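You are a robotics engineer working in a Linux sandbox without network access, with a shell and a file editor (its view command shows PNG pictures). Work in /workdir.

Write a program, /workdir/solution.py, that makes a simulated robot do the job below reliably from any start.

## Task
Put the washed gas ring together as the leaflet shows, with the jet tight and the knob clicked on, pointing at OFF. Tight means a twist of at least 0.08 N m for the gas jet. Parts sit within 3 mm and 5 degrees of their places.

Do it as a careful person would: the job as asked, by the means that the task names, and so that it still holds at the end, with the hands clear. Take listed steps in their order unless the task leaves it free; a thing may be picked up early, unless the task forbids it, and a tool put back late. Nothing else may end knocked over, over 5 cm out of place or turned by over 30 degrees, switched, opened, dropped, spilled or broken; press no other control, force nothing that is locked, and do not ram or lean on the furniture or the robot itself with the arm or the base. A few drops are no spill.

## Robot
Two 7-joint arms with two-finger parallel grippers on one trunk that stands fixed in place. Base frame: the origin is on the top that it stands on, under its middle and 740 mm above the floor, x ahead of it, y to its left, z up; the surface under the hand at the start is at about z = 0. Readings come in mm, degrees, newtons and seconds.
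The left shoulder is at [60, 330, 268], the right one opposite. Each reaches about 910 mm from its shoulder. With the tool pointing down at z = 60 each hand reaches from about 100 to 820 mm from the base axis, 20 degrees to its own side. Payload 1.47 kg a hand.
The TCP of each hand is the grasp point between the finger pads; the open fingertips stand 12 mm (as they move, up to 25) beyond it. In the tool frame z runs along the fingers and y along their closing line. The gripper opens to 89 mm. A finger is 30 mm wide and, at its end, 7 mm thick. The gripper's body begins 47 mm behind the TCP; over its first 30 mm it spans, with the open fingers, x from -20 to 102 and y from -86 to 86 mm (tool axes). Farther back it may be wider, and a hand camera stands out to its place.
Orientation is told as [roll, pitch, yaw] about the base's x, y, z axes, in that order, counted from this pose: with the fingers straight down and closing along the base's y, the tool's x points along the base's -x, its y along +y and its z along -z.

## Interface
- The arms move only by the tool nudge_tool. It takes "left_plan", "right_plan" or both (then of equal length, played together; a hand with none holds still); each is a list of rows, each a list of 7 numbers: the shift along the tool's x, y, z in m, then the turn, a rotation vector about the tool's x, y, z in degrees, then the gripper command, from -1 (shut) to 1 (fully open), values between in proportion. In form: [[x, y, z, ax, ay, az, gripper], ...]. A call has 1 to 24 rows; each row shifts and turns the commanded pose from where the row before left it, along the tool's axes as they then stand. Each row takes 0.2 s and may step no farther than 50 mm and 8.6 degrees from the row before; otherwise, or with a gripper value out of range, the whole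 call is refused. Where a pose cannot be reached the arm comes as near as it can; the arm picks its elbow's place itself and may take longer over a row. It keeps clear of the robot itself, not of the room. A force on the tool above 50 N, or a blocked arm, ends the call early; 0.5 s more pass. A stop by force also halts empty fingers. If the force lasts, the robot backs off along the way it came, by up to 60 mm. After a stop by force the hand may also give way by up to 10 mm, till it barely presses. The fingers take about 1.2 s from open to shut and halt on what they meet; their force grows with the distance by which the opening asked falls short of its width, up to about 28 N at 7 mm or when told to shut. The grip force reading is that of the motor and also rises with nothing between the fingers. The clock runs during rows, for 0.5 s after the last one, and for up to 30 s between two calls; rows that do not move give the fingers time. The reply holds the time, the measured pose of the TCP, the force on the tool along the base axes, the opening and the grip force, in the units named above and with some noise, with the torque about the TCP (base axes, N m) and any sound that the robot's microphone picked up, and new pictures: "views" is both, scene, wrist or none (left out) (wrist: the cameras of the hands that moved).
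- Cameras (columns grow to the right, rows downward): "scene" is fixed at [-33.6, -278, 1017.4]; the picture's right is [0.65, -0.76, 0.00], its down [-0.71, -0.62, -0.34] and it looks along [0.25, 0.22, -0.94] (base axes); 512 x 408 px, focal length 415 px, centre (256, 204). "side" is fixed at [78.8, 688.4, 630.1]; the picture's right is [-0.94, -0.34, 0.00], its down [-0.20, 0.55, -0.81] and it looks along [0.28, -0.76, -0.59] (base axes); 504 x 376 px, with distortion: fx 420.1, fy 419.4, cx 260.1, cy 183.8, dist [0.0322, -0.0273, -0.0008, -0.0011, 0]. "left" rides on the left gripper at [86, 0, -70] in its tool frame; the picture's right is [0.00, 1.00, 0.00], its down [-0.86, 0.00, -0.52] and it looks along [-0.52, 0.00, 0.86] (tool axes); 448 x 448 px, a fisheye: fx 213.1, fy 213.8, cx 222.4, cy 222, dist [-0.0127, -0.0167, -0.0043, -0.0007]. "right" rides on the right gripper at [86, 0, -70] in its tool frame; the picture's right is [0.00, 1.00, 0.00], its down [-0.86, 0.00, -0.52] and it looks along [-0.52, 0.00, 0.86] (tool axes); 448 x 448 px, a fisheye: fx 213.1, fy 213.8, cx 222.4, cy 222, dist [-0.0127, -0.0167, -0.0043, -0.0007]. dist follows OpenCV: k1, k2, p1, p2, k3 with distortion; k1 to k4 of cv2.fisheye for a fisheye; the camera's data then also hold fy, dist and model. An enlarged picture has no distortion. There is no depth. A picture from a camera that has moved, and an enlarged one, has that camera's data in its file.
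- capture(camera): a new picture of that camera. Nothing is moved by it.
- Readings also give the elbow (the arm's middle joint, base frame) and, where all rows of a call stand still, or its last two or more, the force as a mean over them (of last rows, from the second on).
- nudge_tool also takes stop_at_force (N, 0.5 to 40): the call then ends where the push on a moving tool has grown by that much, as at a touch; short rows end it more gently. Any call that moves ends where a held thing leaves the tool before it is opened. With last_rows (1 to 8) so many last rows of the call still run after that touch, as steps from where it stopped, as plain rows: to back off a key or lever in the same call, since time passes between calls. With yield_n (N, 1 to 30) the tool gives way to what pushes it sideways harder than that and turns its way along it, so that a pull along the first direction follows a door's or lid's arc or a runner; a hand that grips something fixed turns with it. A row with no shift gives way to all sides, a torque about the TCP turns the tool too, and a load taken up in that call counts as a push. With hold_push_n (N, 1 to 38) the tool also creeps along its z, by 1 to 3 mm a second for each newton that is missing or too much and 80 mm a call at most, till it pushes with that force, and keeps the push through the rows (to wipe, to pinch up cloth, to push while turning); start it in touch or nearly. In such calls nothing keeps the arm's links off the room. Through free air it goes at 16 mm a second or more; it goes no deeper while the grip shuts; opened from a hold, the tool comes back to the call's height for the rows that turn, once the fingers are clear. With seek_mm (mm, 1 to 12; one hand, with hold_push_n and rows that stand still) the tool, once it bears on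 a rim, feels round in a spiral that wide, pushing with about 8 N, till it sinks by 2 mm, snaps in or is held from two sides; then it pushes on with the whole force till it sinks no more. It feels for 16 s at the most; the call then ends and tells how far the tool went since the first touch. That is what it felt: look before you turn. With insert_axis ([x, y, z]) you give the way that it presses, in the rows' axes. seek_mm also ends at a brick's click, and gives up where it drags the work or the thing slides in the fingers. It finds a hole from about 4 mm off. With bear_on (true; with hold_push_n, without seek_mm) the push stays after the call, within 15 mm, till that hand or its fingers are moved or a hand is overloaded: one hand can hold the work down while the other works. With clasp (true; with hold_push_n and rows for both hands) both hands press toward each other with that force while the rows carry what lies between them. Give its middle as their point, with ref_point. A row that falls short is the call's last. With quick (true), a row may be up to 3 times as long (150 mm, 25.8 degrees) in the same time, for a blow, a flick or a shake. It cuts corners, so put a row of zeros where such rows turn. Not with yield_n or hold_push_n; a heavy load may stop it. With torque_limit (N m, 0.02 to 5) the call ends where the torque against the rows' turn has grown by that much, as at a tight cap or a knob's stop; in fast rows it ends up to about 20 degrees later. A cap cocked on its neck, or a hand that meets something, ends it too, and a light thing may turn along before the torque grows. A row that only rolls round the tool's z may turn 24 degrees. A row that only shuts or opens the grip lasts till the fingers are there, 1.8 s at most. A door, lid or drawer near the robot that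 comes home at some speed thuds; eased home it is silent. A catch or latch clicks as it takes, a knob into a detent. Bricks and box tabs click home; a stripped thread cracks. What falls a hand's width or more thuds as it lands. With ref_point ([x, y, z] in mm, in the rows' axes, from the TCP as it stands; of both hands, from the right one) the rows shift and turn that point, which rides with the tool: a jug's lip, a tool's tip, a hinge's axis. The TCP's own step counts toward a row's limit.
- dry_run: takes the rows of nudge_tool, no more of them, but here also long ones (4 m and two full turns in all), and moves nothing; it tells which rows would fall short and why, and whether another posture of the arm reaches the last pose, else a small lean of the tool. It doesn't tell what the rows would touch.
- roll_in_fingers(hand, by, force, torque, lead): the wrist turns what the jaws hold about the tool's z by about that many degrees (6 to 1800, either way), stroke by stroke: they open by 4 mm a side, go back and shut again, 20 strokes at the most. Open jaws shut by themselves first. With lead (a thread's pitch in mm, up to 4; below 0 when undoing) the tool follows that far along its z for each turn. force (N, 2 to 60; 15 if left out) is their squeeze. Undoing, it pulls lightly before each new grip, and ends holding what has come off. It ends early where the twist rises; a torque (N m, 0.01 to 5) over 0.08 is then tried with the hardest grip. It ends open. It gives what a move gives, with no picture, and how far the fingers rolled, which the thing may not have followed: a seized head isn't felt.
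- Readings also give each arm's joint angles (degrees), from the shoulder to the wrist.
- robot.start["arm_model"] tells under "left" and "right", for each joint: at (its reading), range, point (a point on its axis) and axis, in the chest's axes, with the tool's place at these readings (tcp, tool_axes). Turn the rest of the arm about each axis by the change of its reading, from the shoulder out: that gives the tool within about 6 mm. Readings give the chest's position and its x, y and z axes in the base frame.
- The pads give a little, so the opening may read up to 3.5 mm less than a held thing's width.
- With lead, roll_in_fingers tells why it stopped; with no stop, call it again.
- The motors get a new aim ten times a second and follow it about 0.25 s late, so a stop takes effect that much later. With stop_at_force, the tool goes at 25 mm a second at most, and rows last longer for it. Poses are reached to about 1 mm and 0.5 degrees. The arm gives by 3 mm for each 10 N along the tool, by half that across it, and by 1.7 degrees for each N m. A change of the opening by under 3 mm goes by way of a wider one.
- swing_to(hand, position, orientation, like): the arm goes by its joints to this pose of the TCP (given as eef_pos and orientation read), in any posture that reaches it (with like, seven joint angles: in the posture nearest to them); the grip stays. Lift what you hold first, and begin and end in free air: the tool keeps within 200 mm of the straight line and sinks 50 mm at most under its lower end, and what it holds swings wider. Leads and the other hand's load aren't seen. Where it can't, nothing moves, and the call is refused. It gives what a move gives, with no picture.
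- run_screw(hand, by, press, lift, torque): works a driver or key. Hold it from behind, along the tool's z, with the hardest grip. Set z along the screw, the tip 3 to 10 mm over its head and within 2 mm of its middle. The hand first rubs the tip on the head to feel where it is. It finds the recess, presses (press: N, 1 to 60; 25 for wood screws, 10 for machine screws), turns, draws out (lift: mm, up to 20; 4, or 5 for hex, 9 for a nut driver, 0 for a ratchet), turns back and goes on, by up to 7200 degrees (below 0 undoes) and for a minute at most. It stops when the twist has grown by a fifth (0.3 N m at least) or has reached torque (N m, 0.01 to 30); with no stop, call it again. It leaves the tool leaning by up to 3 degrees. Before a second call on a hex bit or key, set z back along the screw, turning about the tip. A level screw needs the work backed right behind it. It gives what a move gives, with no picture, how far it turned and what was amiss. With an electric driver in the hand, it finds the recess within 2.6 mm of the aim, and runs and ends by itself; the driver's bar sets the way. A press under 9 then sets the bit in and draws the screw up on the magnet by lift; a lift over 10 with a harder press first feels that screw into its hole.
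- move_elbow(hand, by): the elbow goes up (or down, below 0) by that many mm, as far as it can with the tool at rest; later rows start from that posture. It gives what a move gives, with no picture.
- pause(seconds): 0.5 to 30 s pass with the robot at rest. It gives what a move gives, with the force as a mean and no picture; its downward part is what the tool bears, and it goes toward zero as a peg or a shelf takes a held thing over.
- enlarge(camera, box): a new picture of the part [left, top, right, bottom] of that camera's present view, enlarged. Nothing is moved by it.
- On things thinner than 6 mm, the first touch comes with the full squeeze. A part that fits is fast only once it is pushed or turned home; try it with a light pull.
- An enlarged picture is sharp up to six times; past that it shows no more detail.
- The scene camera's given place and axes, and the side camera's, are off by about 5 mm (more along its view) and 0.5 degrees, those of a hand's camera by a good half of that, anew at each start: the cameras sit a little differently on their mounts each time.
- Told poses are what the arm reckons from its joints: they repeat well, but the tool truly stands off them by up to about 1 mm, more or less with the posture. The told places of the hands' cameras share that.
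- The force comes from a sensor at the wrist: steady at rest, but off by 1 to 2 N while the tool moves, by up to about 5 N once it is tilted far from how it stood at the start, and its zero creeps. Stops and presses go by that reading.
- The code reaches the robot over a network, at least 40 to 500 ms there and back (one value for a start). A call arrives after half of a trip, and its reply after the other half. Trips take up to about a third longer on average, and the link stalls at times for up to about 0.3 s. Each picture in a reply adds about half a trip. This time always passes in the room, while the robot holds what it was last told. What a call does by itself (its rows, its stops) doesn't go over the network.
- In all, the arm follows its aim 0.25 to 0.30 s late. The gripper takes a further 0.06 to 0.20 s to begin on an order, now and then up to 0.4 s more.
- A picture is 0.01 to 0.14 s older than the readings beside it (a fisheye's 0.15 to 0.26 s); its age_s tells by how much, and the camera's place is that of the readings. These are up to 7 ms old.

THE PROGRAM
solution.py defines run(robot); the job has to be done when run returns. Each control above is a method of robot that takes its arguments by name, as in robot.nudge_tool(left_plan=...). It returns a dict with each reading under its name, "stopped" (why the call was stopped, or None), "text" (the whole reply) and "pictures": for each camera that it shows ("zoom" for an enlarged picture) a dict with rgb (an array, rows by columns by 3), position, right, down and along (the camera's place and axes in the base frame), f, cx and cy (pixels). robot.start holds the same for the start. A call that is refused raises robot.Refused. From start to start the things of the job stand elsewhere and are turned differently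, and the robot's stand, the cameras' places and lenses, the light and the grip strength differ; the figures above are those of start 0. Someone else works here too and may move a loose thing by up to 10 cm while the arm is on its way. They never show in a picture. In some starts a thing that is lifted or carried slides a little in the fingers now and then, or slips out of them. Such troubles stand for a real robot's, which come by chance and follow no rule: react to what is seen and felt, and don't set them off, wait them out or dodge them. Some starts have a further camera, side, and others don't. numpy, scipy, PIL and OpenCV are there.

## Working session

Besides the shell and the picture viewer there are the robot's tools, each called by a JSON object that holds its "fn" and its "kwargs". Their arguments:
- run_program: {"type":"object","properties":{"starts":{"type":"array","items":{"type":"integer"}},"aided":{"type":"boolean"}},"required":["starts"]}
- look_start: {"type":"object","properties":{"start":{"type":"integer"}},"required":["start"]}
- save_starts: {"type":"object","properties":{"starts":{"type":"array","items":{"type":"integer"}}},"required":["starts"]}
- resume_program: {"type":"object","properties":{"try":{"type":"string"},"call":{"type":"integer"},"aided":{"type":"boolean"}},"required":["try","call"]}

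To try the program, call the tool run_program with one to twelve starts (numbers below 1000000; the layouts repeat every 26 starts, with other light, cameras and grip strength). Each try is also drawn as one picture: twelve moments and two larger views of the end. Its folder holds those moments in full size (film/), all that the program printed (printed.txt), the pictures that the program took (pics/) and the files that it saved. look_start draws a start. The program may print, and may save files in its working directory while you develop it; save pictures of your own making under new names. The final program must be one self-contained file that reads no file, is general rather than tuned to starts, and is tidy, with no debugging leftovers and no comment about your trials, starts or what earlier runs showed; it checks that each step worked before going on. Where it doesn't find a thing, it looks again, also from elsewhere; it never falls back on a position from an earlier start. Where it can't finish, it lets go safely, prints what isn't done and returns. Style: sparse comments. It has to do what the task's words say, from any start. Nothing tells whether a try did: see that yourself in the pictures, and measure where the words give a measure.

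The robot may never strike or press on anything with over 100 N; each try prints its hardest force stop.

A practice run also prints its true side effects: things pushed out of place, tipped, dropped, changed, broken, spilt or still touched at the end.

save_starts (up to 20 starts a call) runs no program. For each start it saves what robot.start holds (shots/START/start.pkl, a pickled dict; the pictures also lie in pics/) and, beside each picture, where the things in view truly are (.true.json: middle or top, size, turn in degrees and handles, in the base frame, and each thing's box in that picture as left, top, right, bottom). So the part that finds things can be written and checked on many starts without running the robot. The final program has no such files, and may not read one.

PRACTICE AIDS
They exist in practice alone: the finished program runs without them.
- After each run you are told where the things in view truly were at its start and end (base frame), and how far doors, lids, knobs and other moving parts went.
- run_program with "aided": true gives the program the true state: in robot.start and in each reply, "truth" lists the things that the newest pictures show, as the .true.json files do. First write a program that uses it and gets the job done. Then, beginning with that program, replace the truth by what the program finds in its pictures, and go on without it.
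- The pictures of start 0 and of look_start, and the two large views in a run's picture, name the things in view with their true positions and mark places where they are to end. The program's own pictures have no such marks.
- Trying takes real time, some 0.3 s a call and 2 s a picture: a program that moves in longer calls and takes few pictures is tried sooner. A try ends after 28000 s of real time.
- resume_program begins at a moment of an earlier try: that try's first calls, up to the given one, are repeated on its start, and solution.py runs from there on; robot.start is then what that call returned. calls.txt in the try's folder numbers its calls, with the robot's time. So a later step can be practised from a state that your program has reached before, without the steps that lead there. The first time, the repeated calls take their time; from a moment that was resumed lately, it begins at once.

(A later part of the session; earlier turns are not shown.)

View /workdir/runs/043_start300/film.png

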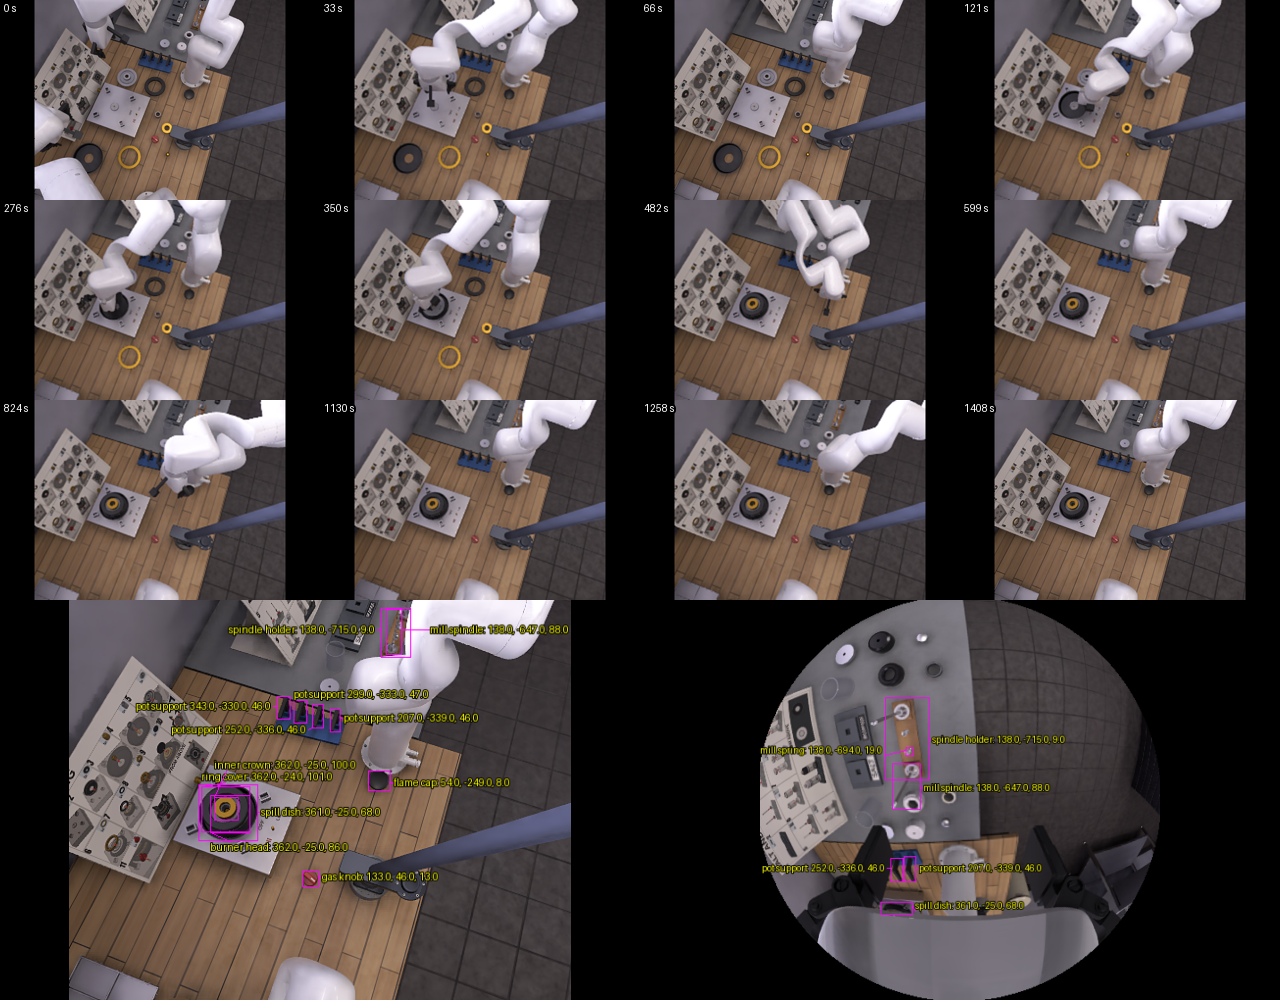

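```bash
cd /workdir && wc -l src/*.py && cat src/e_job.py
```

```text
  166 src/a_geometry.py
  127 src/b_shapes.py
  338 src/c_vision.py
  274 src/d_arm.py
  744 src/e_job.py
 1649 total


# ---------------------------------------------------------------- grips

# The fingers close along y on `width`, and open by `gap` on each side. A grip with a y takes a round part by its wall.
Grip = namedtuple("Grip", "x y z width gap roll turns")
ROUND = range(0, 360, 15)
GRIPS = {  # for fitting a part; z is the height of the fingertips
    DISH: Grip(0, 63.1, 7, 6, 7, -16, ROUND),
    JET: Grip(0, 0, 3, 17.6, 8, 0, ROUND),
    TUBE: Grip(0, 0, 8, 28, 8, 0, ROUND),
    HEAD: Grip(0, 0, 14.5, 40, 3.5, 0, ROUND),
    RING: Grip(0, 43.9, 7, 16, 6, 0, ROUND),
    COVER: Grip(0, 42.7, 4.5, 22.6, 5, 0, ROUND),
    CROWN: Grip(0, 0, 10.5, 50, 6, 0, ROUND),
    CAP: Grip(0, 0, 6.5, 54, 6, 0, ROUND),
    SUPPORT: Grip(8, 0, 50, 10, 8, 0, (0, 180)),
    KNOB: Grip(0, 0, 13.5, 11.6, 8, 0, (0, 180)),
}
PINCHES = {  # for moving a part, however it lies; z is the height of the middle of the touch
    DISH: [Grip(0, 64.9, 13, 6, 7, -16, ROUND)],
    JET: [Grip(0, 0, z, 17.6, 6, 0, ROUND) for z in (7.5, 11)],
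    TUBE: [Grip(0, 0, z, 28, 6, 0, ROUND) for z in (13, 22)],
    HEAD: [Grip(0, 0, z, 40, 3.5, 0, ROUND) for z in (19.5, 3)],
    RING: [Grip(0, 44.5, 6, 15, 6, 0, ROUND)],
    COVER: [Grip(0, 43.5, 8.5, 21.5, 6, 0, ROUND)],
    CROWN: [Grip(0, 0, 8, 50, 5, 0, ROUND)],
    CAP: [Grip(0, 0, 10.4, 54, 5, 0, ROUND)],
    KNOB: [Grip(0, 0, 5.3, 36, 5, 0, ROUND), Grip(0, 0, 19.5, 11.6, 6, 0, (0, 180))],
    SUPPORT: [Grip(23, 0, 66, 62, 5, 0, (90, 270)), Grip(0, 0, 35, 70, 5, 90, (0, 180)),
              *[Grip(0, 0, z, 16, 5, 0, (90, 270)) for z in (14, 36)],
              *[Grip(x, 0, z, 10, 6, 0, (0, 180)) for x, z in ((8, 60), (0, 25), (35, 65))]],
}
LEANS = [(0, 0), (5, 10), (15, 0), (15, 8), (25, 0), (35, 0), (45, 0), (52, 1.5), (58, 3.5)]
# From a tilt up to this, a part that is let go falls upright.
RIGHTS_ITSELF = {DISH: 60, JET: 25, TUBE: 20, HEAD: 75, RING: 75, COVER: 75, CROWN: 55, CAP: 75, KNOB: 45, SUPPORT: 3}


def grip_frames(grip):
    for yaw, flip in product(grip.turns, (0, 180) if grip.y else (0,)):
        yield shift(grip.x) @ turn(z=yaw) @ shift(0, grip.y, grip.z) @ turn(x=grip.roll) @ turn(z=flip)


def fingers(grip, lean=0.0, back=0.0):
    """The tool's pose in a frame whose floor the lowest corner of the fingertips touches."""
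    corner = 15.5 * np.sin(np.radians(abs(lean)))
    tips = shift(np.sign(lean) * (back - corner), 0, corner) @ turn(y=lean)
    return tips @ shift(z=tip_depth(grip.width)) @ DOWN


def opening(grip):
    return grip.width + 2 * grip.gap


def drawn_back(tool, by):
    """The tool raised as steeply as it can be with its pads staying in their planes."""
    way = np.array([0, 0, 1]) - tool[2, 1] * tool[:3, 1]
    return shift(*by * way / np.linalg.norm(way)) @ tool


def insertable(grasp):
    """Whether a support that is held like this can be stood in a socket."""
    return lowest(hand_shape(20, True), grasp) > 21 and tilt(grasp @ DOWN) < 50


def laid_down(part, grip, grasp):
    """The pose on the table, as near to upright as the hand allows, of a part that is held like this."""
    axis = np.r_[grasp[:2, 1], 0] / (np.linalg.norm(grasp[:2, 1]) + 1e-9)
    if part is SUPPORT:
        poses = [turn(x=90), turn(x=-90)]
    else:
        angles = [*range(0, RIGHTS_ITSELF[part] + 1, 5), *([90] if part in (JET, TUBE, CROWN, KNOB) else []), 180]
        poses = [turn(*axis * angle * side) for angle in angles for side in (1, -1)]
    for pose in poses:
        pose = shift(z=-lowest(part, pose)) @ pose
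        if tilt(pose @ grasp @ DOWN) < 72:
            gap = max(2 - lowest(hand_shape(opening(grip), True), pose @ grasp), 0)
            if gap < 4 + tilt(pose) / 10:
                return shift(z=gap) @ pose
    return None


def pinches(part, pose, outward):
    """(cost, grip, grasp) for the ways to take a part as it lies; those that let it be stood upright are cheapest."""
    up = np.r_[0.05 * outward[:2] / np.linalg.norm(outward[:2]), 1] @ pose[:3, :3]
    for grip in PINCHES[part]:
        for frame in grip_frames(grip):
            frame = turn(z=bearing(up)) @ frame if grip.turns is ROUND else frame
            x, slope, z = (pose @ frame)[2, :3]
            frame = frame @ turn(y=np.degrees(np.arctan2(x, z)))
            for depth, (lean, back), side in product((2.5, 4, 5.5, 7, 9), LEANS, (1, -1)) if abs(slope) < 0.8 else ():
                grasp = frame @ shift(z=-depth) @ fingers(grip, side * lean, back)
                if lowest(hand_shape(opening(grip), True), pose @ grasp) < 0.8 or (lean, side) == (0, -1):
                    continue
                cost = (tilt(pose @ grasp @ DOWN) / 26) ** 2 + (6 / depth) ** 2 + 4 * abs(slope) + back / 8
                if part is SUPPORT and insertable(grasp):
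                    yield cost + (tilt(grasp @ DOWN) / 26) ** 2, grip, grasp
                elif (end := laid_down(part, grip, grasp)) is not None:
                    share = tilt(end) / RIGHTS_ITSELF[part]
                    cost += (tilt(end @ grasp @ DOWN) / 30) ** 2 + lowest(part, end) / 3
                    yield cost + (5 * share if share < 1.01 else 20 + tilt(end) / 8), grip, grasp


# ---------------------------------------------------------------- the job

# A part goes `depth` deep into its seat, is pressed on towards `beyond` past it, and is let go `short` of it.
Step = namedtuple("Step", "part seat depth short beyond", defaults=(0, 5))
LEAFLET = [
    Step(DISH, shift(z=58), 6),
    Step(JET, shift(z=64), 10, short=4),
    Step(TUBE, shift(z=64), 19),
    Step(HEAD, shift(z=74), 20),
    Step(RING, shift(z=87), 6),
    Step(COVER, shift(z=94.5), 5),
    Step(CROWN, shift(z=92), 6, short=3.8, beyond=-3.8),  # any lower, the opening fingers would lift the cover
    Step(CAP, shift(z=102), 6),
    *[Step(SUPPORT, socket @ SAG, 19) for socket in SOCKETS],
    Step(KNOB, SPINDLE @ shift(z=2), 12),
]
PERCHES = [shift(x, y, 17) @ turn(y=18) for x, y in grid([-12, -8], [16, 8], 8)]  # of a support on a socket's rim
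FLAT = (2, 2, 1, 0.01, 0.01, 2)
COLUMN = np.concatenate([Shape("column").circle(30, z).points / (30, 30, 1) for z in range(10, 340, 15)])
ARM_BASE = COLUMN * np.where(COLUMN[:, 2:] < 45, (84, 84, 1), (65, 65, 1))


def square(centre, half, z=0.0):
    return grid([-half, -half, z], [half, half, z], 2 * half) + (*centre[:2], 0)


def alike(a, b, within):
    return np.abs(untwist(inverse(a) @ b)).max() < within


class Thing:
    """A part and where it is; it moves with its parent, which is another thing or an arm."""

    def __init__(self, part, local=None, parent=None):
        self.part, self.local, self.parent = part, local, parent
        self.lost, self.fallen, self.grip = parent is None, False, None

    @property
    def pose(self):
        if self.parent is None:
            return self.local
        return None if self.parent.pose is None else self.parent.pose @ self.local

    def put(self, pose, parent=None):
        self.local, self.parent = pose if parent is None else inverse(parent.pose) @ pose, parent
        self.lost = False

    def drop(self):
        """From now on it may lie anywhere and any way up."""
        self.put(self.pose)
        self.lost = self.fallen = True

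    @property
    def points(self):
        return carry(self.pose, self.part.hull)

    @property
    def middle(self):
        return carry(self.pose, self.part.middle)


class Job:
    def __init__(self, robot):
        readings = dict(robot.start)
        self.robot = robot
        self.arms = [Arm(robot, side, readings) for side in ("right", "left")]
        self.body, self.holder = Thing(BODY), Thing(HOLDER)
        self.things = [self.body, self.holder, *[Thing(SUPPORT, slot @ SAG, self.holder) for slot in SLOTS]]
        self.things += [Thing(step.part) for step in LEAFLET if step.part is not SUPPORT]
        self.done, self.bare, self.tried = [], [], []
        self.scene_fix = np.eye(4)

    # -------- the room

    def others(self, thing):
        return [other for other in self.things if other is not thing and other.pose is not None]

    def known(self, thing):
        """(shape, pose) pairs of all that stands on the table but this thing."""
        return [(other.part, other.pose) for other in self.others(thing)] + [(STAND, self.body.pose)]

    def terrain(self, thing):
        return np.concatenate([carry(pose, shape.hull) for shape, pose in self.known(thing)])

    def obstacles(self, thing):
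        bases = [ARM_BASE + (*arm.shoulder[:2], 0) for arm in self.arms]
        return np.concatenate([self.terrain(thing), *bases, COLUMN * (30, 30, 1), carry(self.body.pose, FENCE.hull)])

    def is_free(self, thing, pose):
        """Whether the thing could stand there: ahead of the robot's post, off the gas ring and in no other thing."""
        x, y = (inverse(self.body.pose) @ pose)[:2, 3]
        return pose[0, 3] > -20 and not (-142 < x < 98 and abs(y) < 102) and self.could_rest(thing, pose)

    def could_rest(self, thing, pose, gap=4):
        """Whether the thing would lie on something, or within the gap of it, and in nothing."""
        def sunk(z):
            points = carry(shift(z=z) @ pose, thing.part.hull)
            inside = [other.part.solid(carry(inverse(other.pose), points)) for other in others]
            return np.any([points[:, 2] < 0, *inside], 0).mean()

        others = [other for other in self.others(thing) if other.parent is not thing]
        return sunk(2.5) < 0.08 and any(sunk(-z) > 0 for z in range(0, gap + 1, 2))

    def berths(self, thing, parent):
        """The empty seats in the holder or the body that the thing could stand in, if it is a support."""
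        seats = SOCKETS if parent is self.body else [slot @ turn(z=yaw) for slot, yaw in product(SLOTS, (0, 180))]
        taken = [other.local for other in self.others(thing) if other.parent is parent and other.part is SUPPORT]
        return [seat @ SAG for seat in seats if thing.part is SUPPORT and all(apart(seat, pose) > 20 for pose in taken)]

    def height(self):
        """The TCP's height at which the hand and its load pass over everything."""
        top, hang = 85, 35
        for thing in self.others(None):
            if thing.parent is self.arm:
                hang = max(hang, self.arm.pose[2, 3] - thing.points[:, 2].min())
            else:
                top = max(top, thing.points[:, 2].max())
        return top + hang + 15

    def bring(self, thing, goal):
        """Carries the held thing low, so that it doesn't fall far if it slips."""
        arm = self.arm
        way = arm.low_route(goal, carry(thing.local, thing.part.hull), self.terrain(thing))
        arm.travel(goal, self.height(), way if arm.can_follow(way) else None)

    def choose(self, options, points):
        """The answer of the cheapest (cost, tool, opening, answer) that is clear of the points and in reach."""
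        arm, roomy, refused = self.arm, [], []
        options = [(cost + arm.effort(tool), tool, *rest) for cost, tool, *rest in options]
        for cost, tool, width, answer in sorted(options, key=lambda option: option[0]):
            if np.isfinite(cost) and len(roomy) < 150:
                hand = hand_shape(width, True)
                room = clearance(hand, [drawn_back(tool, by) for by in (0, 12, 30, 60)], points)
                if room > 0.2 and lowest(hand, tool) > 0.5:
                    roomy.append((cost + 8 / room + 3 * sum(alike(tool, old, 20) for old in self.tried), tool, answer))
        for _, tool, answer in sorted(roomy, key=lambda option: option[0]):
            if len(refused) < 25 and not any(alike(tool, bad, 6) for bad in refused):
                if arm.can_follow([*arm.route(drawn_back(tool, 55), self.height()), tool]):
                    return answer
                refused.append(tool)
        return None

    # -------- looking

    def view(self, thing, margin):
        points = thing.points
        view = self.arm.look(np.concatenate([points + offset for offset in square((0, 0), margin)]))
        view.hiding += [(other.part, other.pose) for other in self.others(thing) if apart(other.pose, thing.pose) < 220]
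        return view

    def scene_views(self):
        for arm in self.arms:
            arm.park()
        whole = View(self.robot.capture(camera="scene")["pictures"]["scene"])
        if self.body.pose is None:
            return [(whole, (400, 0), 500)]
        whole.pose, views = self.scene_fix @ whole.pose, []
        for centre in grid([-250, -265], [40, 265], 300) + self.body.pose[:2, 3]:
            views.append((View(enlarged(self.robot, "scene", whole, square(centre, 190)), whole.pose), centre, 230))
        return views

    def hand_views(self, centre, count=1, half=150, z=0.0):
        """Views of what lies round the centre from a hand's camera, each from another side."""
        views = []
        for arm in self.arms:
            aims = [(back / 60, shift(*centre[:2], 250) @ turn(z=yaw) @ shift(-back) @ DOWN)
                    for yaw in range(0, 360, 30) for back in (30, 80, 130, 180)]
            aims = [(cost + arm.effort(aim), aim) for cost, aim in aims
                    if np.hypot(*aim[:2, 3]) > 170 and arm.polar(aim)[0] > 200 and 40 < aim[0, 3] < 560]
            for cost, aim in sorted(aims, key=lambda item: item[0]):
                if np.isfinite(cost) and all(apart(aim @ arm.lens, view.pose) > 140 for view in views):
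                    if arm is not self.arm or arm.parked:
                        self.use(arm)
                    with suppress(OutOfReach):
                        if arm.can_follow(arm.route(aim, 250)):
                            arm.asked = FULL_OPENING
                            arm.travel(aim, 250)
                            views.append(arm.look(square(centre, half, z)))
                if len(views) == count:
                    return views
            if len(views) > 1:
                break
        return views

    def places(self, near):
        """Places to look from that cover the bench, the nearest first."""
        middle = (400, -100) if self.body.pose is None else self.body.pose[:2, 3]
        return sorted(grid([-300, -330], [60, 330], 220) + middle, key=lambda place: np.linalg.norm(place - near[:2]))

    def recognise(self, thing, views):
        """Takes the best sighting on the table as the thing's place."""
        part, sure = thing.part, 0.43 if thing in (self.body, self.holder) else 0.5
        if thing is self.holder:
            part = make_holder([other.local for other in self.things if other.parent is thing])
        fits = [found for view, centre, radius in views for found in spot(view, part, centre, radius)]
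        for pose, score, *_ in sorted(fits, key=lambda found: -found.score):
            if score > sure and (thing is self.body or self.is_free(thing, pose)):
                thing.put(pose)
                return True
< truncated lines 310-442 >
...ff) < 4 and (not part.spin or abs(bearing(off[:2, 0])) < 4.5)
        return low and straight and np.hypot(*off[:2, 3]) < 2.8

    def is_seated(self, thing, step):
        part, seat = thing.part, self.body.pose @ step.seat
        thing.put(seat if part.spin else seat @ turn(z=bearing(thing.pose[:2, 0])), self.body)
        view = self.view(thing, 10)
        found = fit([view], part, thing.pose, (1, 1, 2, 2, 2, 3), 4)
        marked = part is not KNOB or alike(turned_to_mark(view, found.pose), found.pose, 15)
        return found.score > 0.4 and marked and self.fits_seat(part, found.pose, step)

    # -------- handling

    def take(self, thing, ways):
        """Picks the thing up in one of the (cost, grip, grasp) ways; False if this arm can't."""
        arm = self.arm
        for _ in range(3):
            was = thing.pose
            own = thing.points if thing.fallen else np.zeros((0, 3))
            way = self.choose([(cost, was @ grasp, opening(grip), (grip, grasp)) for cost, grip, grasp in ways],
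                              np.r_[self.obstacles(thing), own])
            if way is None:
                return False
            thing.grip, grasp = way
            arm.asked = opening(thing.grip)
            arm.travel(drawn_back(was @ grasp, 55), self.height())
            self.sight(thing, 20)
            if alike(was, thing.pose, 6) and arm.can_follow([thing.pose @ grasp]):
                break
        else:
            return False
        self.tried.append(thing.pose @ grasp)
        clear = min(thing.points[:, 2].max() - lowest(hand_shape(arm.asked), thing.pose @ grasp) + 5, 40)
        arm.follow([drawn_back(thing.pose @ grasp, by) for by in (55, clear)], stop_at_force=10)
        self.sight(thing)
        goal = thing.pose @ grasp
        arm.follow([drawn_back(goal, clear)])
        if arm.feel(goal, 8, 2.5) or not alike(arm.pose, goal, 2.5) and arm.feel(goal, 8, 45):
            raise Trouble(f"the fingers met something over the {thing.part.name}")
        arm.grip(0)
        if not max(thing.grip.width - 5, 2) < arm.width < thing.grip.width + 2.5:
            raise Trouble(f"the fingers missed the {thing.part.name}")
        if thing.parent is None and not thing.fallen:
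            self.bare.append(thing.pose)
        lift = 30 if thing.parent else 10
        thing.put(thing.pose, arm)
        arm.follow([shift(z=lift) @ arm.aim], 10)
        if not self.inspect_load(thing):
            raise Trouble(f"the {thing.part.name} sits badly in the fingers")
        return True

    def release(self, thing, parent):
        arm = self.arm
        arm.grip(thing.grip.width + min(2 * thing.grip.gap, 7))
        thing.put(thing.pose, parent)
        thing.fallen = False
        away = arm.aim @ shift(z=-70) if 30 < tilt(thing.pose) < 80 else shift(z=40) @ arm.aim
        arm.play(arm.rows([away], 15))

    def insert(self, thing, parent, seats, depth, short=0, beyond=5):
        """Lowers the held thing into one of the parent's (cost, seat) pairs."""
        arm = self.arm

        def goal(seat, above):
            return shift(z=above) @ parent.pose @ seat @ inverse(thing.local)

        def stuck():
            return thing.pose[2, 3] > (parent.pose @ seat)[2, 3] + short + 1.5

        options = [(cost, goal(seat, short + 3), thing.grip.width + 6, seat) for cost, seat in seats]
        seat = self.choose(options, self.obstacles(thing))
        if seat is None:
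            raise OutOfReach(f"the arm cannot bring the {thing.part.name} to its place")
        self.bring(thing, goal(seat, depth + 12))
        for _ in range(3):
            self.sight(parent, 5 if parent is self.body else 20)
            if not self.inspect_load(thing):
                break
            arm.follow([goal(seat, depth + 12)])
            if not arm.feel(goal(seat, depth + 3), 8):
                arm.feel(goal(seat, -beyond), 8, 1.0)
            if stuck() and self.inspect_load(thing) and stuck():
                arm.push(12, seek_mm=3)
                if beyond < 0:
                    arm.rise(max(goal(seat, short)[2, 3] - arm.aim[2, 3], 0))
            if not self.holds(thing):
                break
            if not stuck() or self.inspect_load(thing) and not stuck():
                return
            arm.follow([shift(z=goal(seat, depth + 12)[2, 3] - arm.aim[2, 3]) @ arm.aim], 10)
        raise Trouble(f"the {thing.part.name} does not go into its place")

    def tighten(self, thing):
        """Screws down the jet that stands on the stud; a grip that is high or askew is first taken anew."""
        arm, grip = self.arm, GRIPS[JET]
        thing.put(self.body.pose @ shift(z=66), self.body)
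        for _ in range(4):
            place = arm.polar(thing.pose @ shift(z=grip.z) @ fingers(grip))
            goal = arm.unpolar([*place[:3], arm.polar(arm.pose)[3], 0, 0])
            if not alike(arm.pose, goal, 3.5) or arm.width < 5:
                arm.grip(opening(grip))
                arm.travel(goal, self.height())
            stopped = arm.note(self.robot.roll_in_fingers(hand=arm.side, by=1800, force=15, torque=0.15, lead=1.0))
            if stopped and "torque" in stopped:
                return
        raise Trouble("the gas jet does not tighten")

    def click_on(self):
        if not self.arm.heard:
            self.arm.push(25)

    def finish(self, thing, step):
        """Makes a thing fast that is in its seat, lets go of it and checks it."""
        if thing.part is JET:
            self.tighten(thing)
        if thing.part is KNOB:
            self.click_on()
        self.release(thing, self.body)
        if not self.is_seated(thing, step):
            raise Trouble(f"the {thing.part.name} does not sit right")

    def free_spots(self, thing, margin):
        """(cost, pose) pairs of bare spots on the table where the main hand can take the thing from above."""
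        tree, spots = cKDTree(self.obstacles(thing)[:, :2]), []
        known = [shift(*pose[:2, 3]) for pose in self.bare]
        for k, pose in enumerate(known + [self.body.pose @ shift(*p) for p in grid([-270, -280], [40, 280], 20)]):
            room = tree.query(pose[:2, 3])[0] - thing.part.size
            if room > 15 and 270 < self.arms[0].polar(pose)[0] < 600 and np.hypot(*pose[:2, 3]) > 220:
                cost = apart(pose, thing.pose) / 300 + margin / min(room, 70) + (k >= len(known))
                spots.append((cost, shift(*pose[:2, 3])))
        picked = []
        for cost, pose in sorted(spots, key=lambda spot: spot[0]):
            if len(picked) < 8 and all(apart(pose, other) > 50 for _, other in picked):
                picked.append((cost, pose))
        return picked

    def hindrance(self, pose, points):
        """What it would cost the main hand to take a lying thing, leaning towards its top."""
        tool = shift(*pose[:2, 3], 15) @ turn(z=bearing(-pose[:2, 2])) @ turn(y=-55) @ shift(z=20) @ DOWN
        return min(self.arms[0].strain(tool), 10) + 10 * (clearance(hand_shape(60, True), [tool], points) < 5)

    def set_down(self, thing):
        """Puts the held thing, upright if the grip allows, where the main hand can take it from above."""
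        arm, holder, part, grasp = self.arm, self.holder, thing.part, inverse(thing.local)
        if part is SUPPORT and insertable(grasp) and (not holder.lost or self.recognise(holder, self.scene_views())):
            seats = [(-seat[1, 0] / 2 - self.arms[0].polar(holder.pose @ seat)[0] / 25, seat)
                     for seat in self.berths(thing, holder)]
            with suppress(OutOfReach):
                self.insert(thing, holder, seats, 20)
                return self.release(thing, holder)
        rest, points, options = laid_down(part, thing.grip, grasp), self.obstacles(thing), []
        if rest is None:
            rest = shift(z=-min(lowest(part, thing.pose), lowest(hand_shape(arm.width), arm.pose) - 2)) @ thing.pose
        rest = shift(*-carry(rest, part.middle)[:2]) @ rest
        lying = RIGHTS_ITSELF[part] + 1 < tilt(rest) < 120
        for (cost, place), yaw in product(self.free_spots(thing, 60 + 3 * tilt(rest)), range(0, 360, 20)):
            pose = place @ turn(z=yaw) @ rest
            cost += abs(wrap(arm.polar(pose @ grasp)[3] - arm.wound)) / 200
            cost += self.hindrance(pose, points) if lying else 0
            options.append((cost, pose @ grasp, thing.grip.width + 7, pose))
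        pose = self.choose(options, points)
        if pose is not None:
            self.bring(thing, shift(z=10) @ pose @ grasp)
        self.lower(thing, self.inspect_load(thing))

    def lower(self, thing, seen=False):
        """Lets the held thing down onto what lies under it."""
        arm = self.arm
        hand = hand_shape(thing.grip.width + 7, True)
        above = min(lowest(thing.part, thing.pose) + 4, lowest(hand, arm.pose) - 1)
        arm.feel(shift(z=-above) @ arm.aim, 5, 1.0 if above < 20 else 2.0)
        self.release(thing, None)
        if seen and tilt(thing.pose) < 6 and thing.pose[2, 3] < 3:
            thing.put(level(thing.pose, 0))
        else:
            thing.drop()
        arm.ease()

    def rake(self, thing):
        """Drags a hemmed-in thing into the open with the shut fingertips on its top; False if this arm can't."""
        arm, points, own, options = self.arm, self.obstacles(thing), thing.points, []
        walls = cKDTree(points[points[:, 2] > own[:, 2].min() + 4, :2])
        top = min(own[own[:, 2] > own[:, 2].max() - 1], key=lambda point: np.linalg.norm(point - thing.middle))
        for yaw, ahead, side in product(ROUND, (-6, 0, 6, 11), (0, 180)):
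            way = turn(z=yaw)[:3, 0]
            tool = shift(*top + ahead * way) @ turn(z=yaw + side) @ shift(z=tip_depth(0)) @ DOWN
            if clearance(hand_shape(0), [shift(*25 * way) @ tool], points) > 0:
                options.append((ahead / 4 - walls.query((thing.middle + 12 * way)[:2])[0], tool, 0, (tool, way)))
        if (chosen := self.choose(options, points)) is None:
            return False
        tool, way = chosen
        arm.asked = 0
        arm.travel(shift(z=55) @ tool, self.height())
        thing.drop()
        if not arm.feel(shift(z=2) @ tool, 8):
            arm.push(4)
            arm.play(arm.rows([shift(*25 * way) @ arm.aim], 3), hold_push_n=4)
        arm.rise(55, 10)
        return True

    def bring_out(self, thing):
        """Moves a thing that the main hand can't take for fitting, with another grip or with the other hand."""
        for arm in self.arms:
            self.use(arm)
            if self.take(thing, list(pinches(thing.part, thing.pose, thing.middle - arm.shoulder))):
                return self.set_down(thing)
        for arm in self.arms if thing.parent is None else ():
            self.use(arm)
            if self.rake(thing):
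                return None
        raise Trouble(f"cannot reach the {thing.part.name}")

    def back_off(self, thing, again):
        """Clears the hand after a trouble, unless it holds the thing."""
        arm = self.arm
        if not self.holds(thing):
            if again or thing.parent in (arm, self.body):
                thing.drop()
            (thing.parent or thing).lost = True
            if thing.grip and arm.width < opening(thing.grip) - 1:
                arm.grip(max(arm.width + 6, opening(thing.grip)))
        arm.play(arm.rows([drawn_back(arm.aim, 30)], 15))
        arm.ease()

    def fitting_ways(self, thing, step):
        """(cost, grip, grasp) for the ways to take the thing for its seat."""
        grip, seat, ways = GRIPS[step.part], self.body.pose @ step.seat, []
        for k, frame in enumerate(grip_frames(grip)):
            grasp = frame @ fingers(grip)
            cost = self.arms[0].strain(seat @ grasp) + 3.5 * k * (step.part is SUPPORT) if step.part.spin else 0
            if tilt(thing.pose) < 40:
                ways.append((cost + tilt(thing.pose @ grasp @ DOWN) / 10, grip, grasp))
        return ways

    def attempt(self, thing, step):
        """Fits the thing, or brings it one move nearer to that; tells whether it is fitted."""
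        if self.holds(thing):
            self.set_down(thing)
        elif thing.parent is self.arm:
            thing.drop()
        self.search([other for other in self.things if other.lost and not other.fallen])
        if thing.lost:
            self.trace(thing)
        self.use(self.arms[0])
        if thing.part is JET and np.linalg.norm(thing.pose[:3, 3] - carry(self.body.pose, (0, 0, 66))) < 4:
            self.finish(thing, step)
        elif thing.part is not KNOB and self.fits_seat(thing.part, thing.pose, step):
            thing.put(thing.pose, self.body)
        elif self.take(thing, self.fitting_ways(thing, step)):
            self.arm.heard.clear()
            seats = [(0, step.seat @ turn(z=yaw)) for yaw in ((0,) if thing.part.spin else ROUND)]
            self.insert(thing, self.body, seats, *step[2:])
            self.finish(thing, step)
        else:
            self.bring_out(thing)
        return thing.parent is self.body

    def fit_part(self, step):
        spare = [thing for thing in self.things if thing.part is step.part and thing not in self.done]
        thing, troubles = max(spare, key=lambda thing: self.arms[0].polar(thing.pose)[0]), []
        self.tried.clear()
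        if thing.parent is self.holder and len(spare) == len(SLOTS):
            self.holder.lost = True
        for _ in range(15):
            try:
                if self.attempt(thing, step):
                    return self.done.append(thing)
            except Trouble as trouble:
                self.back_off(thing, str(trouble) in troubles)
                troubles.append(str(trouble))
        raise Hopeless(troubles[-1] if troubles else f"cannot stand the {step.part.name} upright")

    def take_stock(self):
        """Finds the body, makes the arm that is nearer to it the main one, and finds the loose things."""
        self.body.lost = True
        self.search([self.body])
        self.arms.sort(key=lambda arm: np.linalg.norm(arm.shoulder[:2] - self.body.pose[:2, 3]))
        self.use(self.arms[0])
        self.search([thing for thing in self.things if thing.lost])

    def work(self):
        try:
            self.take_stock()
        except Trouble:
            self.take_stock()
        for step in LEAFLET:
            self.fit_part(step)

    def leave(self):
        for thing in self.things:
            if self.holds(thing):
                try:
                    self.set_down(thing)
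                except Trouble:
                    self.lower(thing)
        for arm in self.arms:
            with suppress(Trouble):
                arm.park()


def run(robot):
    job = Job(robot)
    try:
        job.work()
    except Exception as trouble:
        print(f"Stopped: {trouble}. Not fitted:", ", ".join(step.part.name for step in LEAFLET[len(job.done):]))
    else:
        print("The gas ring is together.")
    job.leave()
```

```bash
cd /workdir && sed -n 305,446p src/e_job.py
```

```text
    def search(self, things):
        """Looks for upright things where they were, from the scene camera, and then from place to place."""
        were = [thing.pose[:2, 3] for thing in things if thing.pose is not None]
        for place in [*were, None, *self.places(self.arms[0].shoulder)]:
            if not things:
                return
            views = self.scene_views() if place is None else [(view, place, 200) for view in self.hand_views(place)]
            things = [thing for thing in things if not self.recognise(thing, views)]
        if things:
            raise Trouble("cannot find the " + " or the ".join(thing.part.name for thing in things))

    def survey(self, thing, centre, radius):
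        """Views of a place from three sides, and the (evidence, pose) pairs for the thing lying there."""
        views = self.hand_views(centre, 3, min(radius + thing.part.size, 150), centre[2])
        for view in views:
            view.hiding += self.known(thing)
        return views, rummage(views, thing.part, centre, radius, self.terrain(thing)) if len(views) > 1 else []

    def make_out(self, thing, likely):
        """Takes a close look for a fallen thing near a pose, and notes its own pose if it is there."""
        views, found = self.survey(thing, carry(likely, thing.part.middle), 30)
        berths = [(parent, parent.pose @ seat) for parent in (self.holder, self.body)
                  for seat in self.berths(thing, parent) if apart(parent.pose @ seat, likely) < 80]
        guesses = [likely, *[pose for _, pose in found[:5] + berths]]
        guesses += [berth @ perch for parent, berth in berths if parent is self.body for perch in PERCHES]
        for pose in settle(views, thing.part, guesses) if found else ():
            for parent, berth in berths:
                if alike(pose, berth, 10):
                    thing.put(berth, parent)
                    thing.fallen = False
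                    return True
            if self.could_rest(thing, pose):
                thing.fallen = tilt(pose) > 3 or pose[2, 3] > 2
                thing.put(pose if thing.fallen else level(pose, 0))
                return True
        return False

    def trace(self, thing):
        """Finds a fallen thing: where it was, round about, and then all over the bench."""
        last, tried = thing.pose, []

        def found_at(pose):
            middle = carry(pose, thing.part.middle)
            if any(np.linalg.norm(middle - old) < 25 for old in tried):
                return False
            tried.append(middle)
            return self.make_out(thing, pose)

        if self.could_rest(thing, last, 15) and found_at(last):
            return
        for place in [thing.middle[:2], *self.places(thing.middle)]:
            likely = [pose for evidence, pose in self.survey(thing, np.r_[place, 0], 200)[1][:4] if evidence > 2.8]
            if any(map(found_at, [*likely[:2], last, *likely[2:]])):
                return
        raise Hopeless(f"cannot find the {thing.part.name}")

    def use(self, arm):
        """Gives the bench to this arm; the first time, its camera is calibrated on the body."""
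        for other in self.arms:
            if other is not arm:
                other.park()
        self.arm = arm
        arm.ease()
        if not arm.calibrated and not self.body.lost:
            self.calibrate()

    def calibrate(self):
        arm, views = self.arm, []
        arm.asked = FULL_OPENING
        for k, wrist in enumerate((50, 115, 180, 245, 310)[::1 if arm.wound < 180 else -1]):
            place = arm.polar(self.body.pose @ shift(-20, 45 * (-1) ** k, max(170, self.height())))
            arm.travel(arm.unpolar([min(place[0], 620), *place[1:3], wrist, 0, 0]), place[2])
            views.append(arm.look(carry(self.body.pose, square((-20, 0), 100, 58))))
            views[-1].hiding += [(other.part, other.pose) for other in self.done]
        rough = [pose for _, pose in find(views[0], BODY, self.body.pose[:2, 3], 80, most=2)]
        starts = [pose @ shift(z=z) @ turn(z=a) for pose, z, a in product(rough, range(-12, 13, 4), range(-2, 3))]
        fits = [fit(views[:1], BODY, pose, (4, 4, 3, 0.5, 0.5, 1), 8) for pose in starts]
        first = max(fits, key=lambda found: found.score, default=Fit(self.body.pose, 0, []))
        fits = [fit([view], BODY, level(first.pose), (5, 5, 2, 0.5, 0.5, 1), 14) for view in views]
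        fits = [found for found in fits if found.score > max(0.45, 0.8 * first.score)]
        if len(fits) < 3:
            raise Trouble("cannot make out the gas ring's body")
        correction, pose = calibrate(fits, level(first.pose, 0))
        arm.lens, arm.calibrated = arm.lens @ correction, True
        self.scene_fix = shift(*(pose - self.body.pose)[:2, 3]) @ self.scene_fix
        self.body.put(pose)
        arm.ease()

    def sight(self, thing, doubt=5):
        """Refines the place of a thing that is under the hand; its height stays as it is known."""
        view, freedom = self.view(thing, doubt + 3), (0.7, 0.7, 0.7, 1, 1, 1) if thing.fallen else FLAT
        ray = thing.middle - view.pose[:3, 3]
        ray /= ray[2]
        fits = [fit([view], thing.part, shift(*ray * z) @ thing.pose, freedom, 5) for z in (0, -2, 2)]
        if doubt > 5 and not thing.fallen:
            turns = bearing(thing.pose[:2, 0]) + (np.arange(-6, 7, 3) if len(thing.part.turns) > 1 else np.zeros(1))
            for _, pose in find(view, thing.part, thing.pose[:2, 3], doubt, thing.pose[2, 3], turns, 1):
                pose = turned_to_mark(view, pose) if thing.part is KNOB else pose
                fits.append(fit([view], thing.part, pose @ inverse(level(thing.pose)) @ thing.pose, FLAT, 3))
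        found = max(fits, key=lambda found: found.score)
        if found.score < 0.4:
            (thing.parent or thing).lost = True
            raise Trouble(f"the {thing.part.name} is not where it was")
        rise = (carry(found.pose, thing.part.middle) - thing.middle)[2]
        thing.put(shift(*ray * -rise) @ found.pose, thing.parent)

    def holds(self, thing):
        return thing.parent is self.arm and self.arm.width > max(thing.grip.width - 5, 2)

    def inspect_load(self, thing):
        """Measures how the thing sits in the fingers, where it may have slid or swung; False if it can't."""
        if not self.holds(thing):
            raise Trouble(f"the {thing.part.name} has slipped out of the fingers")
        view, pads = self.view(thing, 10), self.arm.pose @ shift(z=tip_depth(thing.grip.width) - 4)
        best, found = -np.inf, None
        for swing, drop in product((0, -7, 7, -15, 15, -25, 25), (0, 2, 4, 6, 8, 11, 14)):
            if swing and found.score > 0.62:
                break
            start = pads @ turn(y=swing) @ inverse(pads) @ shift(z=-drop) @ thing.pose
            other = fit([view], thing.part, start, (2, 2, 1, 2, 2, 2), 4)
            rating = other.score - 0.02 * (drop > 0) - 0.007 * tilt(inverse(thing.pose) @ other.pose)
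            if rating > best:
                best, found = rating, other
        if found.score > 0.36:
            thing.put(found.pose, self.arm)
        return found.score > 0.36

    def fits_seat(self, part, pose, step):
        off = inverse(self.body.pose @ step.seat) @ pose
        low = off[2, 3] < (1.6 if part in (JET, KNOB) else 2.8)
        straight = tilt(off) < 4 and (not part.spin or abs(bearing(off[:2, 0])) < 4.5)
        return low and straight and np.hypot(*off[:2, 3]) < 2.8

    def is_seated(self, thing, step):
        part, seat = thing.part, self.body.pose @ step.seat
        thing.put(seat if part.spin else seat @ turn(z=bearing(thing.pose[:2, 0])), self.body)
        view = self.view(thing, 10)
        found = fit([view], part, thing.pose, (1, 1, 2, 2, 2, 3), 4)
        marked = part is not KNOB or alike(turned_to_mark(view, found.pose), found.pose, 15)
        return found.score > 0.4 and marked and self.fits_seat(part, found.pose, step)
```

```bash
cd /workdir && cat src/d_arm.py; cat src/z_debug.py; cat build.sh
```

```text
# ---------------------------------------------------------------- the arms

FULL_OPENING = 89.0
PARKING = {"left": (410, 40), "right": (390, -95)}
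POSTURE = [0, -30, 0, 100, 0, 80, 0]


def tip_depth(opening):
    """How far the fingertips stand beyond the TCP."""
    return np.sqrt(55 ** 2 - ((opening - 18) / 2) ** 2) - 30


@lru_cache(256)
def hand_shape(opening, with_camera=False):
    hand, half, tip = Shape("hand"), opening / 2, tip_depth(opening)
    for side in (np.eye(4), turn(z=180)):
        hand.box((-15.5, half, tip - 40), (15.5, half + 6.5, tip), side, 15)
        hand.box((-9, half, tip - 40), (9, half + 13, tip - 8), side, 15)
        hand.box((-15, half, -50), (15, half + 22, tip - 38), side, 15)
        hand.box((-14, half, -80), (14, 54 + 0.38 * opening, tip - 52), side, 15)
    hand.box((-28, -52, -85), (28, 52, -47), step=20).box((-38, -52, -260), (38, 52, -85), step=20)
    if with_camera:
        hand.box((-57, -18, -260), (0, 18, -84), step=20).box((0, -20, -260), (112, 20, -66), step=20)
        hand.box((-70, -70, -300), (70, 70, -200), step=35)
    return hand


def clearance(hand, tools, points):
    """The least distance, up to 20, between the points and the hand at any of these poses; below 0 inside it."""
    least = 20.0
    for tool in tools:
        local = carry(inverse(tool), points)
        local = local[np.all((local > hand.hull.min(0) - least) & (local < hand.hull.max(0) + least), 1)]
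        for into, low, high in hand.boxes:
            beyond = np.abs(carry(into, local) - (low + high) / 2) - (high - low) / 2
            beyond = beyond[np.all(beyond < least, 1)]
            distance = np.linalg.norm(np.maximum(beyond, 0), axis=1) + np.minimum(beyond.max(1), 0)
            least = distance.min(initial=least)
        if least < 0:
            break
    return least


def enlarged(robot, camera, whole, points):
    """The enlarged picture of a camera that takes in the points; `whole` is that camera's full view."""
    pixels = whole.project(points)
    low, high = pixels.min(0), pixels.max(0)
    if whole.model == "fisheye":
        low, high = np.clip(low, 65, 380), np.clip(high, 65, 380)
    half = np.maximum((high - low) / 2, whole.size / 12)
    middle = np.clip((low + high) / 2, half, whole.size - half)
    box = np.r_[np.maximum(middle - half, 0), np.minimum(middle + half, whole.size)]
    return robot.enlarge(camera=camera, box=[int(v) for v in box])["pictures"]["zoom"]


class Arm:
    def __init__(self, robot, side, readings):
        self.robot, self.side, self.readings = robot, side, readings
        model = robot.start["arm_model"][side]
        chest = np.array(robot.start["chest axes"]).T
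        self.shoulder = np.array(robot.start["chest position"]) + chest @ model["point"][0]
        self.wrist_sense = np.sign(np.dot(model["axis"][6], model["tool_axes"][2]))
        self.camera = View(robot.start["pictures"][side])
        self.lens = inverse(self.pose) @ self.camera.pose
        self.calibrated = self.parked = False
        self.asked, self.heard = FULL_OPENING, []
        self.aim, self.doubt = self.pose, np.eye(6) * 0.01

    def read(self, name):
        return np.array(self.readings[f"{self.side}_{name}"], float)

    @property
    def pose(self):
        pose = shift(*self.read("eef_pos"))
        pose[:3, :3] = Rotation.from_euler("xyz", self.read("orientation"), degrees=True).as_matrix()
        return pose @ DOWN

    @property
    def width(self):
        return float(self.read("grip_width"))

    @property
    def wound(self):
        """How far the wrist is turned; it can't pass through 0 or 360."""
        return 180 - self.wrist_sense * self.read("joint angles")[6]

    def polar(self, pose):
        """Radius, heading and height about the arm's base, then wrist turn (0 to 360), pitch and roll."""
        out = pose[:3, 3] - self.shoulder
        roll, pitch, yaw = Rotation.from_matrix((pose @ DOWN)[:3, :3]).as_euler("xyz", degrees=True)
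        return np.array([np.hypot(*out[:2]), bearing(out), pose[2, 3], (yaw - bearing(out)) % 360, pitch, roll])

    def unpolar(self, values):
        radius, heading, z, wrist, pitch, roll = values
        place = shift(*self.shoulder[:2], z) @ turn(z=heading) @ shift(radius)
        return place @ turn(z=wrist) @ turn(y=pitch) @ turn(x=roll) @ DOWN

    def strain(self, pose):
        """A rough cost of holding this pose; infinite where the arm surely can't."""
        span = np.linalg.norm(carry(pose, [0, 0, -247]) - self.shoulder)
        wound = abs(self.polar(pose)[3] - 180)
        outward, sideways = (turn(z=-self.polar(pose)[1]) @ pose)[:2, 2]
        if not 160 < span < 715 or wound > 172 or outward > 0.75:
            return np.inf
        leaning = sideways ** 2 + max(0, outward) ** 2
        return max(0, 250 - span) / 20 + max(0, span - 640) / 20 + max(0, wound - 140) / 10 + 6 * leaning

    def effort(self, pose):
        return self.strain(pose) + abs(self.polar(pose)[3] - self.wound) / 200

    def ends(self, goal):
        here, there = self.polar(self.aim), self.polar(goal)
        here[3] = self.wound + wrap(here[3] - self.wound)
        return here, there

    def low_route(self, goal, load, obstacles):
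        """Poses on which the hand and its load (points about the TCP) just clear what lies under them."""
        here, there = self.ends(goal)
        n = int(max(apart(self.aim, goal) / 25, np.abs(there - here)[3:].max() / 15, 1))
        way = np.linspace(here, there, n + 1)
        ground = np.zeros((500, 500), np.float32)
        np.maximum.at(ground, tuple((obstacles[:, :2] // 5).astype(int).T), obstacles[:, 2])
        ground = cv2.dilate(np.roll(ground, 250, (0, 1)), cv2.getStructuringElement(cv2.MORPH_ELLIPSE, (7, 7)))
        moving = np.r_[load, hand_shape(self.width, True).hull]
        for values in way:
            points = carry(self.unpolar(values), moving)
            values[2] += 13 + (ground[tuple((points[:, :2] // 5).astype(int).T + 250)] - points[:, 2]).max()
        way[:, 2] = maximum_filter1d(way[:, 2], 3)
        way[-1, 2] = max(way[-1, 2], there[2])
        return [*map(self.unpolar, way), goal]

    def route(self, goal, height):
        """Poses that lead up, round the arm's base with the wrist within its range, and down to the goal."""
        here, there = self.ends(goal)
        if np.all(np.abs(there - here)[[0, 1, 3]] < (25, 4, 12)):
            return [goal]
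        ends = [np.r_[end[:2], max(end[2], height, 280 * self.parked), end[3:]] for end in (here, there)]
        lifts = [np.r_[end[:2], min(end[2] + 50, top[2]), end[3:]] for end, top in zip((here, there), ends)]
        for end in ends:  # well within reach, and ahead of the robot's post and other arm
            end[0] = np.clip(end[0], 200, 620)
            end[1] = max(end[1], -78) if self.side == "left" else min(end[1], 78)
        n = int(np.ceil(np.max(np.abs(ends[1] - ends[0])[[1, 3]] / (25, 60)) + 1e-6))
        way = [lifts[0], *(ends[0] + (ends[1] - ends[0]) * k / n for k in range(n + 1)), lifts[1]]
        return [*map(self.unpolar, way), goal]

    def rows(self, poses, step=45.0, angle=8.0):
        rows, here = [], self.aim
        command = float(np.clip(2 * self.asked / FULL_OPENING - 1, -1, 1))
        for goal in poses:
            change = untwist(inverse(here) @ goal)
            n = int(np.ceil(max(np.linalg.norm(change[:3]) / step, np.linalg.norm(change[3:]) / angle, 1e-6)))
            for k in range(n):
                along = carry(turn(*-change[3:] * k / n), change[:3] / n)
                rows.append([*map(float, along / 1000), *map(float, change[3:] / n), command])
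            here = goal
        return rows

    def can_follow(self, poses):
        some = [poses[k] for k in np.unique(np.linspace(0, len(poses) - 1, 24).round().astype(int))]
        reply = self.robot.dry_run(**{f"{self.side}_plan": self.rows(some, 1e4, 1e4)})
        return "short" not in reply["text"]

    def note(self, reply, slack=None):
        """Takes in a reply. Rows go on from the commanded pose, which is not told, so a Kalman filter follows it."""
        self.readings.update(reply)
        self.heard += re.findall(r"heard: (.*)", reply["text"])
        miss = np.r_[self.pose[:3, 3] - self.aim[:3, 3], untwist(self.pose @ inverse(self.aim))[3:]]
        lever = np.eye(6)
        lever[:3, 3:] = np.radians(np.cross(self.pose[:3, 3], np.eye(3)))
        doubt = lever @ self.doubt @ lever.T + np.diag([0.08] * 3 + [0.01] * 3) ** 2
        if slack is not None:
            doubt[:3, :3] += slack
        noise = np.diag([0.35] * 3 + [0.25] * 3) ** 2
        if miss @ np.linalg.solve(doubt + noise, miss) > 40:
            doubt += np.eye(6) * 1e4
        gain = doubt @ inverse(doubt + noise)
        step = gain @ miss
        self.aim = shift(*self.aim[:3, 3] + step[:3]) @ turn(*step[3:]) @ shift(*-self.aim[:3, 3]) @ self.aim
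        self.doubt = inverse(lever) @ (doubt - gain @ doubt) @ inverse(lever).T
        return reply["stopped"]

    def play(self, rows, **options):
        """Runs the rows and tells why they were stopped, if they were."""
        for first in range(0, len(rows), 24):
            reply = self.robot.nudge_tool(**{f"{self.side}_plan": rows[first:first + 24]}, **options)
            way = -self.aim[:3, 3]
            for row in rows[first:first + 24]:
                self.aim = self.aim @ twist(np.multiply(row[:6], [1000] * 3 + [1] * 3))
            way += self.aim[:3, 3]
            slack = np.eye(3) * 100 if "hold_push_n" in options else np.outer(way, way) * bool(reply["stopped"])
            if self.note(reply, slack) or "out of reach" in reply["text"]:
                return reply["stopped"]
        return None

    def still(self, count=1):
        return self.rows([self.aim]) * count

    def follow(self, poses, step=45.0, **options):
        for way in (poses, poses[-1:]):
            stopped = self.play(self.rows(way, step) + self.still(), **options)
            miss = untwist(inverse(self.pose) @ poses[-1])
            distance, angle = np.linalg.norm(miss.reshape(2, 3), axis=1)
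            if stopped:
                raise Trouble(f"the {self.side} arm was stopped ({stopped})")
            if distance < 2.5 and angle < 2:
                return
            if distance > 15:
                break
        raise OutOfReach(f"the {self.side} arm cannot reach its aim")

    def swing(self, goal):
        """Goes by the joints, and into the arm's usual posture."""
        roll_pitch_yaw = Rotation.from_matrix((goal @ DOWN)[:3, :3]).as_euler("xyz", degrees=True)
        try:
            reply = self.robot.swing_to(hand=self.side, position=goal[:3, 3].tolist(),
                                        orientation=roll_pitch_yaw.tolist(), like=POSTURE)
        except self.robot.Refused:
            raise OutOfReach(f"the {self.side} arm cannot reach its aim") from None
        self.aim, self.doubt = goal, np.eye(6) * 0.01
        if self.note(reply, np.eye(3)):
            raise Trouble(f"the {self.side} arm was stopped ({reply['stopped']})")

    def travel(self, goal, height, way=None):
        """Goes this way or over the height; failing that, with the arm eased, and failing that, by the joints."""
        way, self.parked = way or self.route(goal, height), False
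        with suppress(OutOfReach):
            return self.follow(way)
        self.ease()
        if self.can_follow(way := self.route(goal, height)):
            with suppress(OutOfReach):
                return self.follow(way)
        self.follow([shift(z=max(height + 60 - self.aim[2, 3], 0)) @ self.aim])
        self.swing(shift(z=max(height + 60 - goal[2, 3], 0)) @ goal)
        self.follow([goal])

    def feel(self, goal, force, step=4.0):
        """Goes to the goal slowly and tells whether it touched something on the way."""
        return self.play(self.rows([goal], step), stop_at_force=force)

    def push(self, force, **options):
        """Bears straight down with this force."""
        axis = [float(v) for v in -self.aim[2, :3]]
        return self.play(self.still(8), hold_push_n=force, insert_axis=axis, **options)

    def rise(self, by, step=45.0):
        return self.play(self.rows([shift(z=by) @ self.aim], step))

    def grip(self, opening):
        self.asked = float(np.clip(opening, 0, FULL_OPENING))
        self.play(self.still())

    def ease(self):
        """Gives the arm its usual posture: the wrist bent the right way, and the elbow high."""
        roll, bend = self.read("joint angles")[4:6]
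        if abs(roll) > 90 or bend < 0:
            self.rise(max(250 - self.aim[2, 3], 0))
            with suppress(OutOfReach):
                self.swing(self.unpolar([330, np.clip(self.polar(self.aim)[1], -60, 60), 330, 180, 0, 0]))
        self.note(self.robot.move_elbow(hand=self.side, by=300))

    def look(self, points):
        """An enlarged view of the points from the hand's camera."""
        self.camera.pose = self.pose @ self.lens
        picture = enlarged(self.robot, self.side, self.camera, points)
        return View(picture, self.camera.pose, [(hand_shape(self.width), self.pose)])

    def park(self):
        """Takes the hand out of the scene camera's way and the other arm's."""
        if not self.parked:
            self.ease()
            self.travel(self.unpolar([*PARKING[self.side], 340, np.clip(self.wound, 40, 320), 0, 0]), 280)
            self.parked = True
#!/bin/bash
# build.sh [extra files]: debug build;  build.sh final: clean build
cd /workdir
if [ "$1" = final ]; then cat src/*.py > solution.py; else cat src/*.py "$@" z_debug.py > solution.py; fi
python3 -m py_compile solution.py && wc -l solution.pycat: src/z_debug.py: No such file or directory
```

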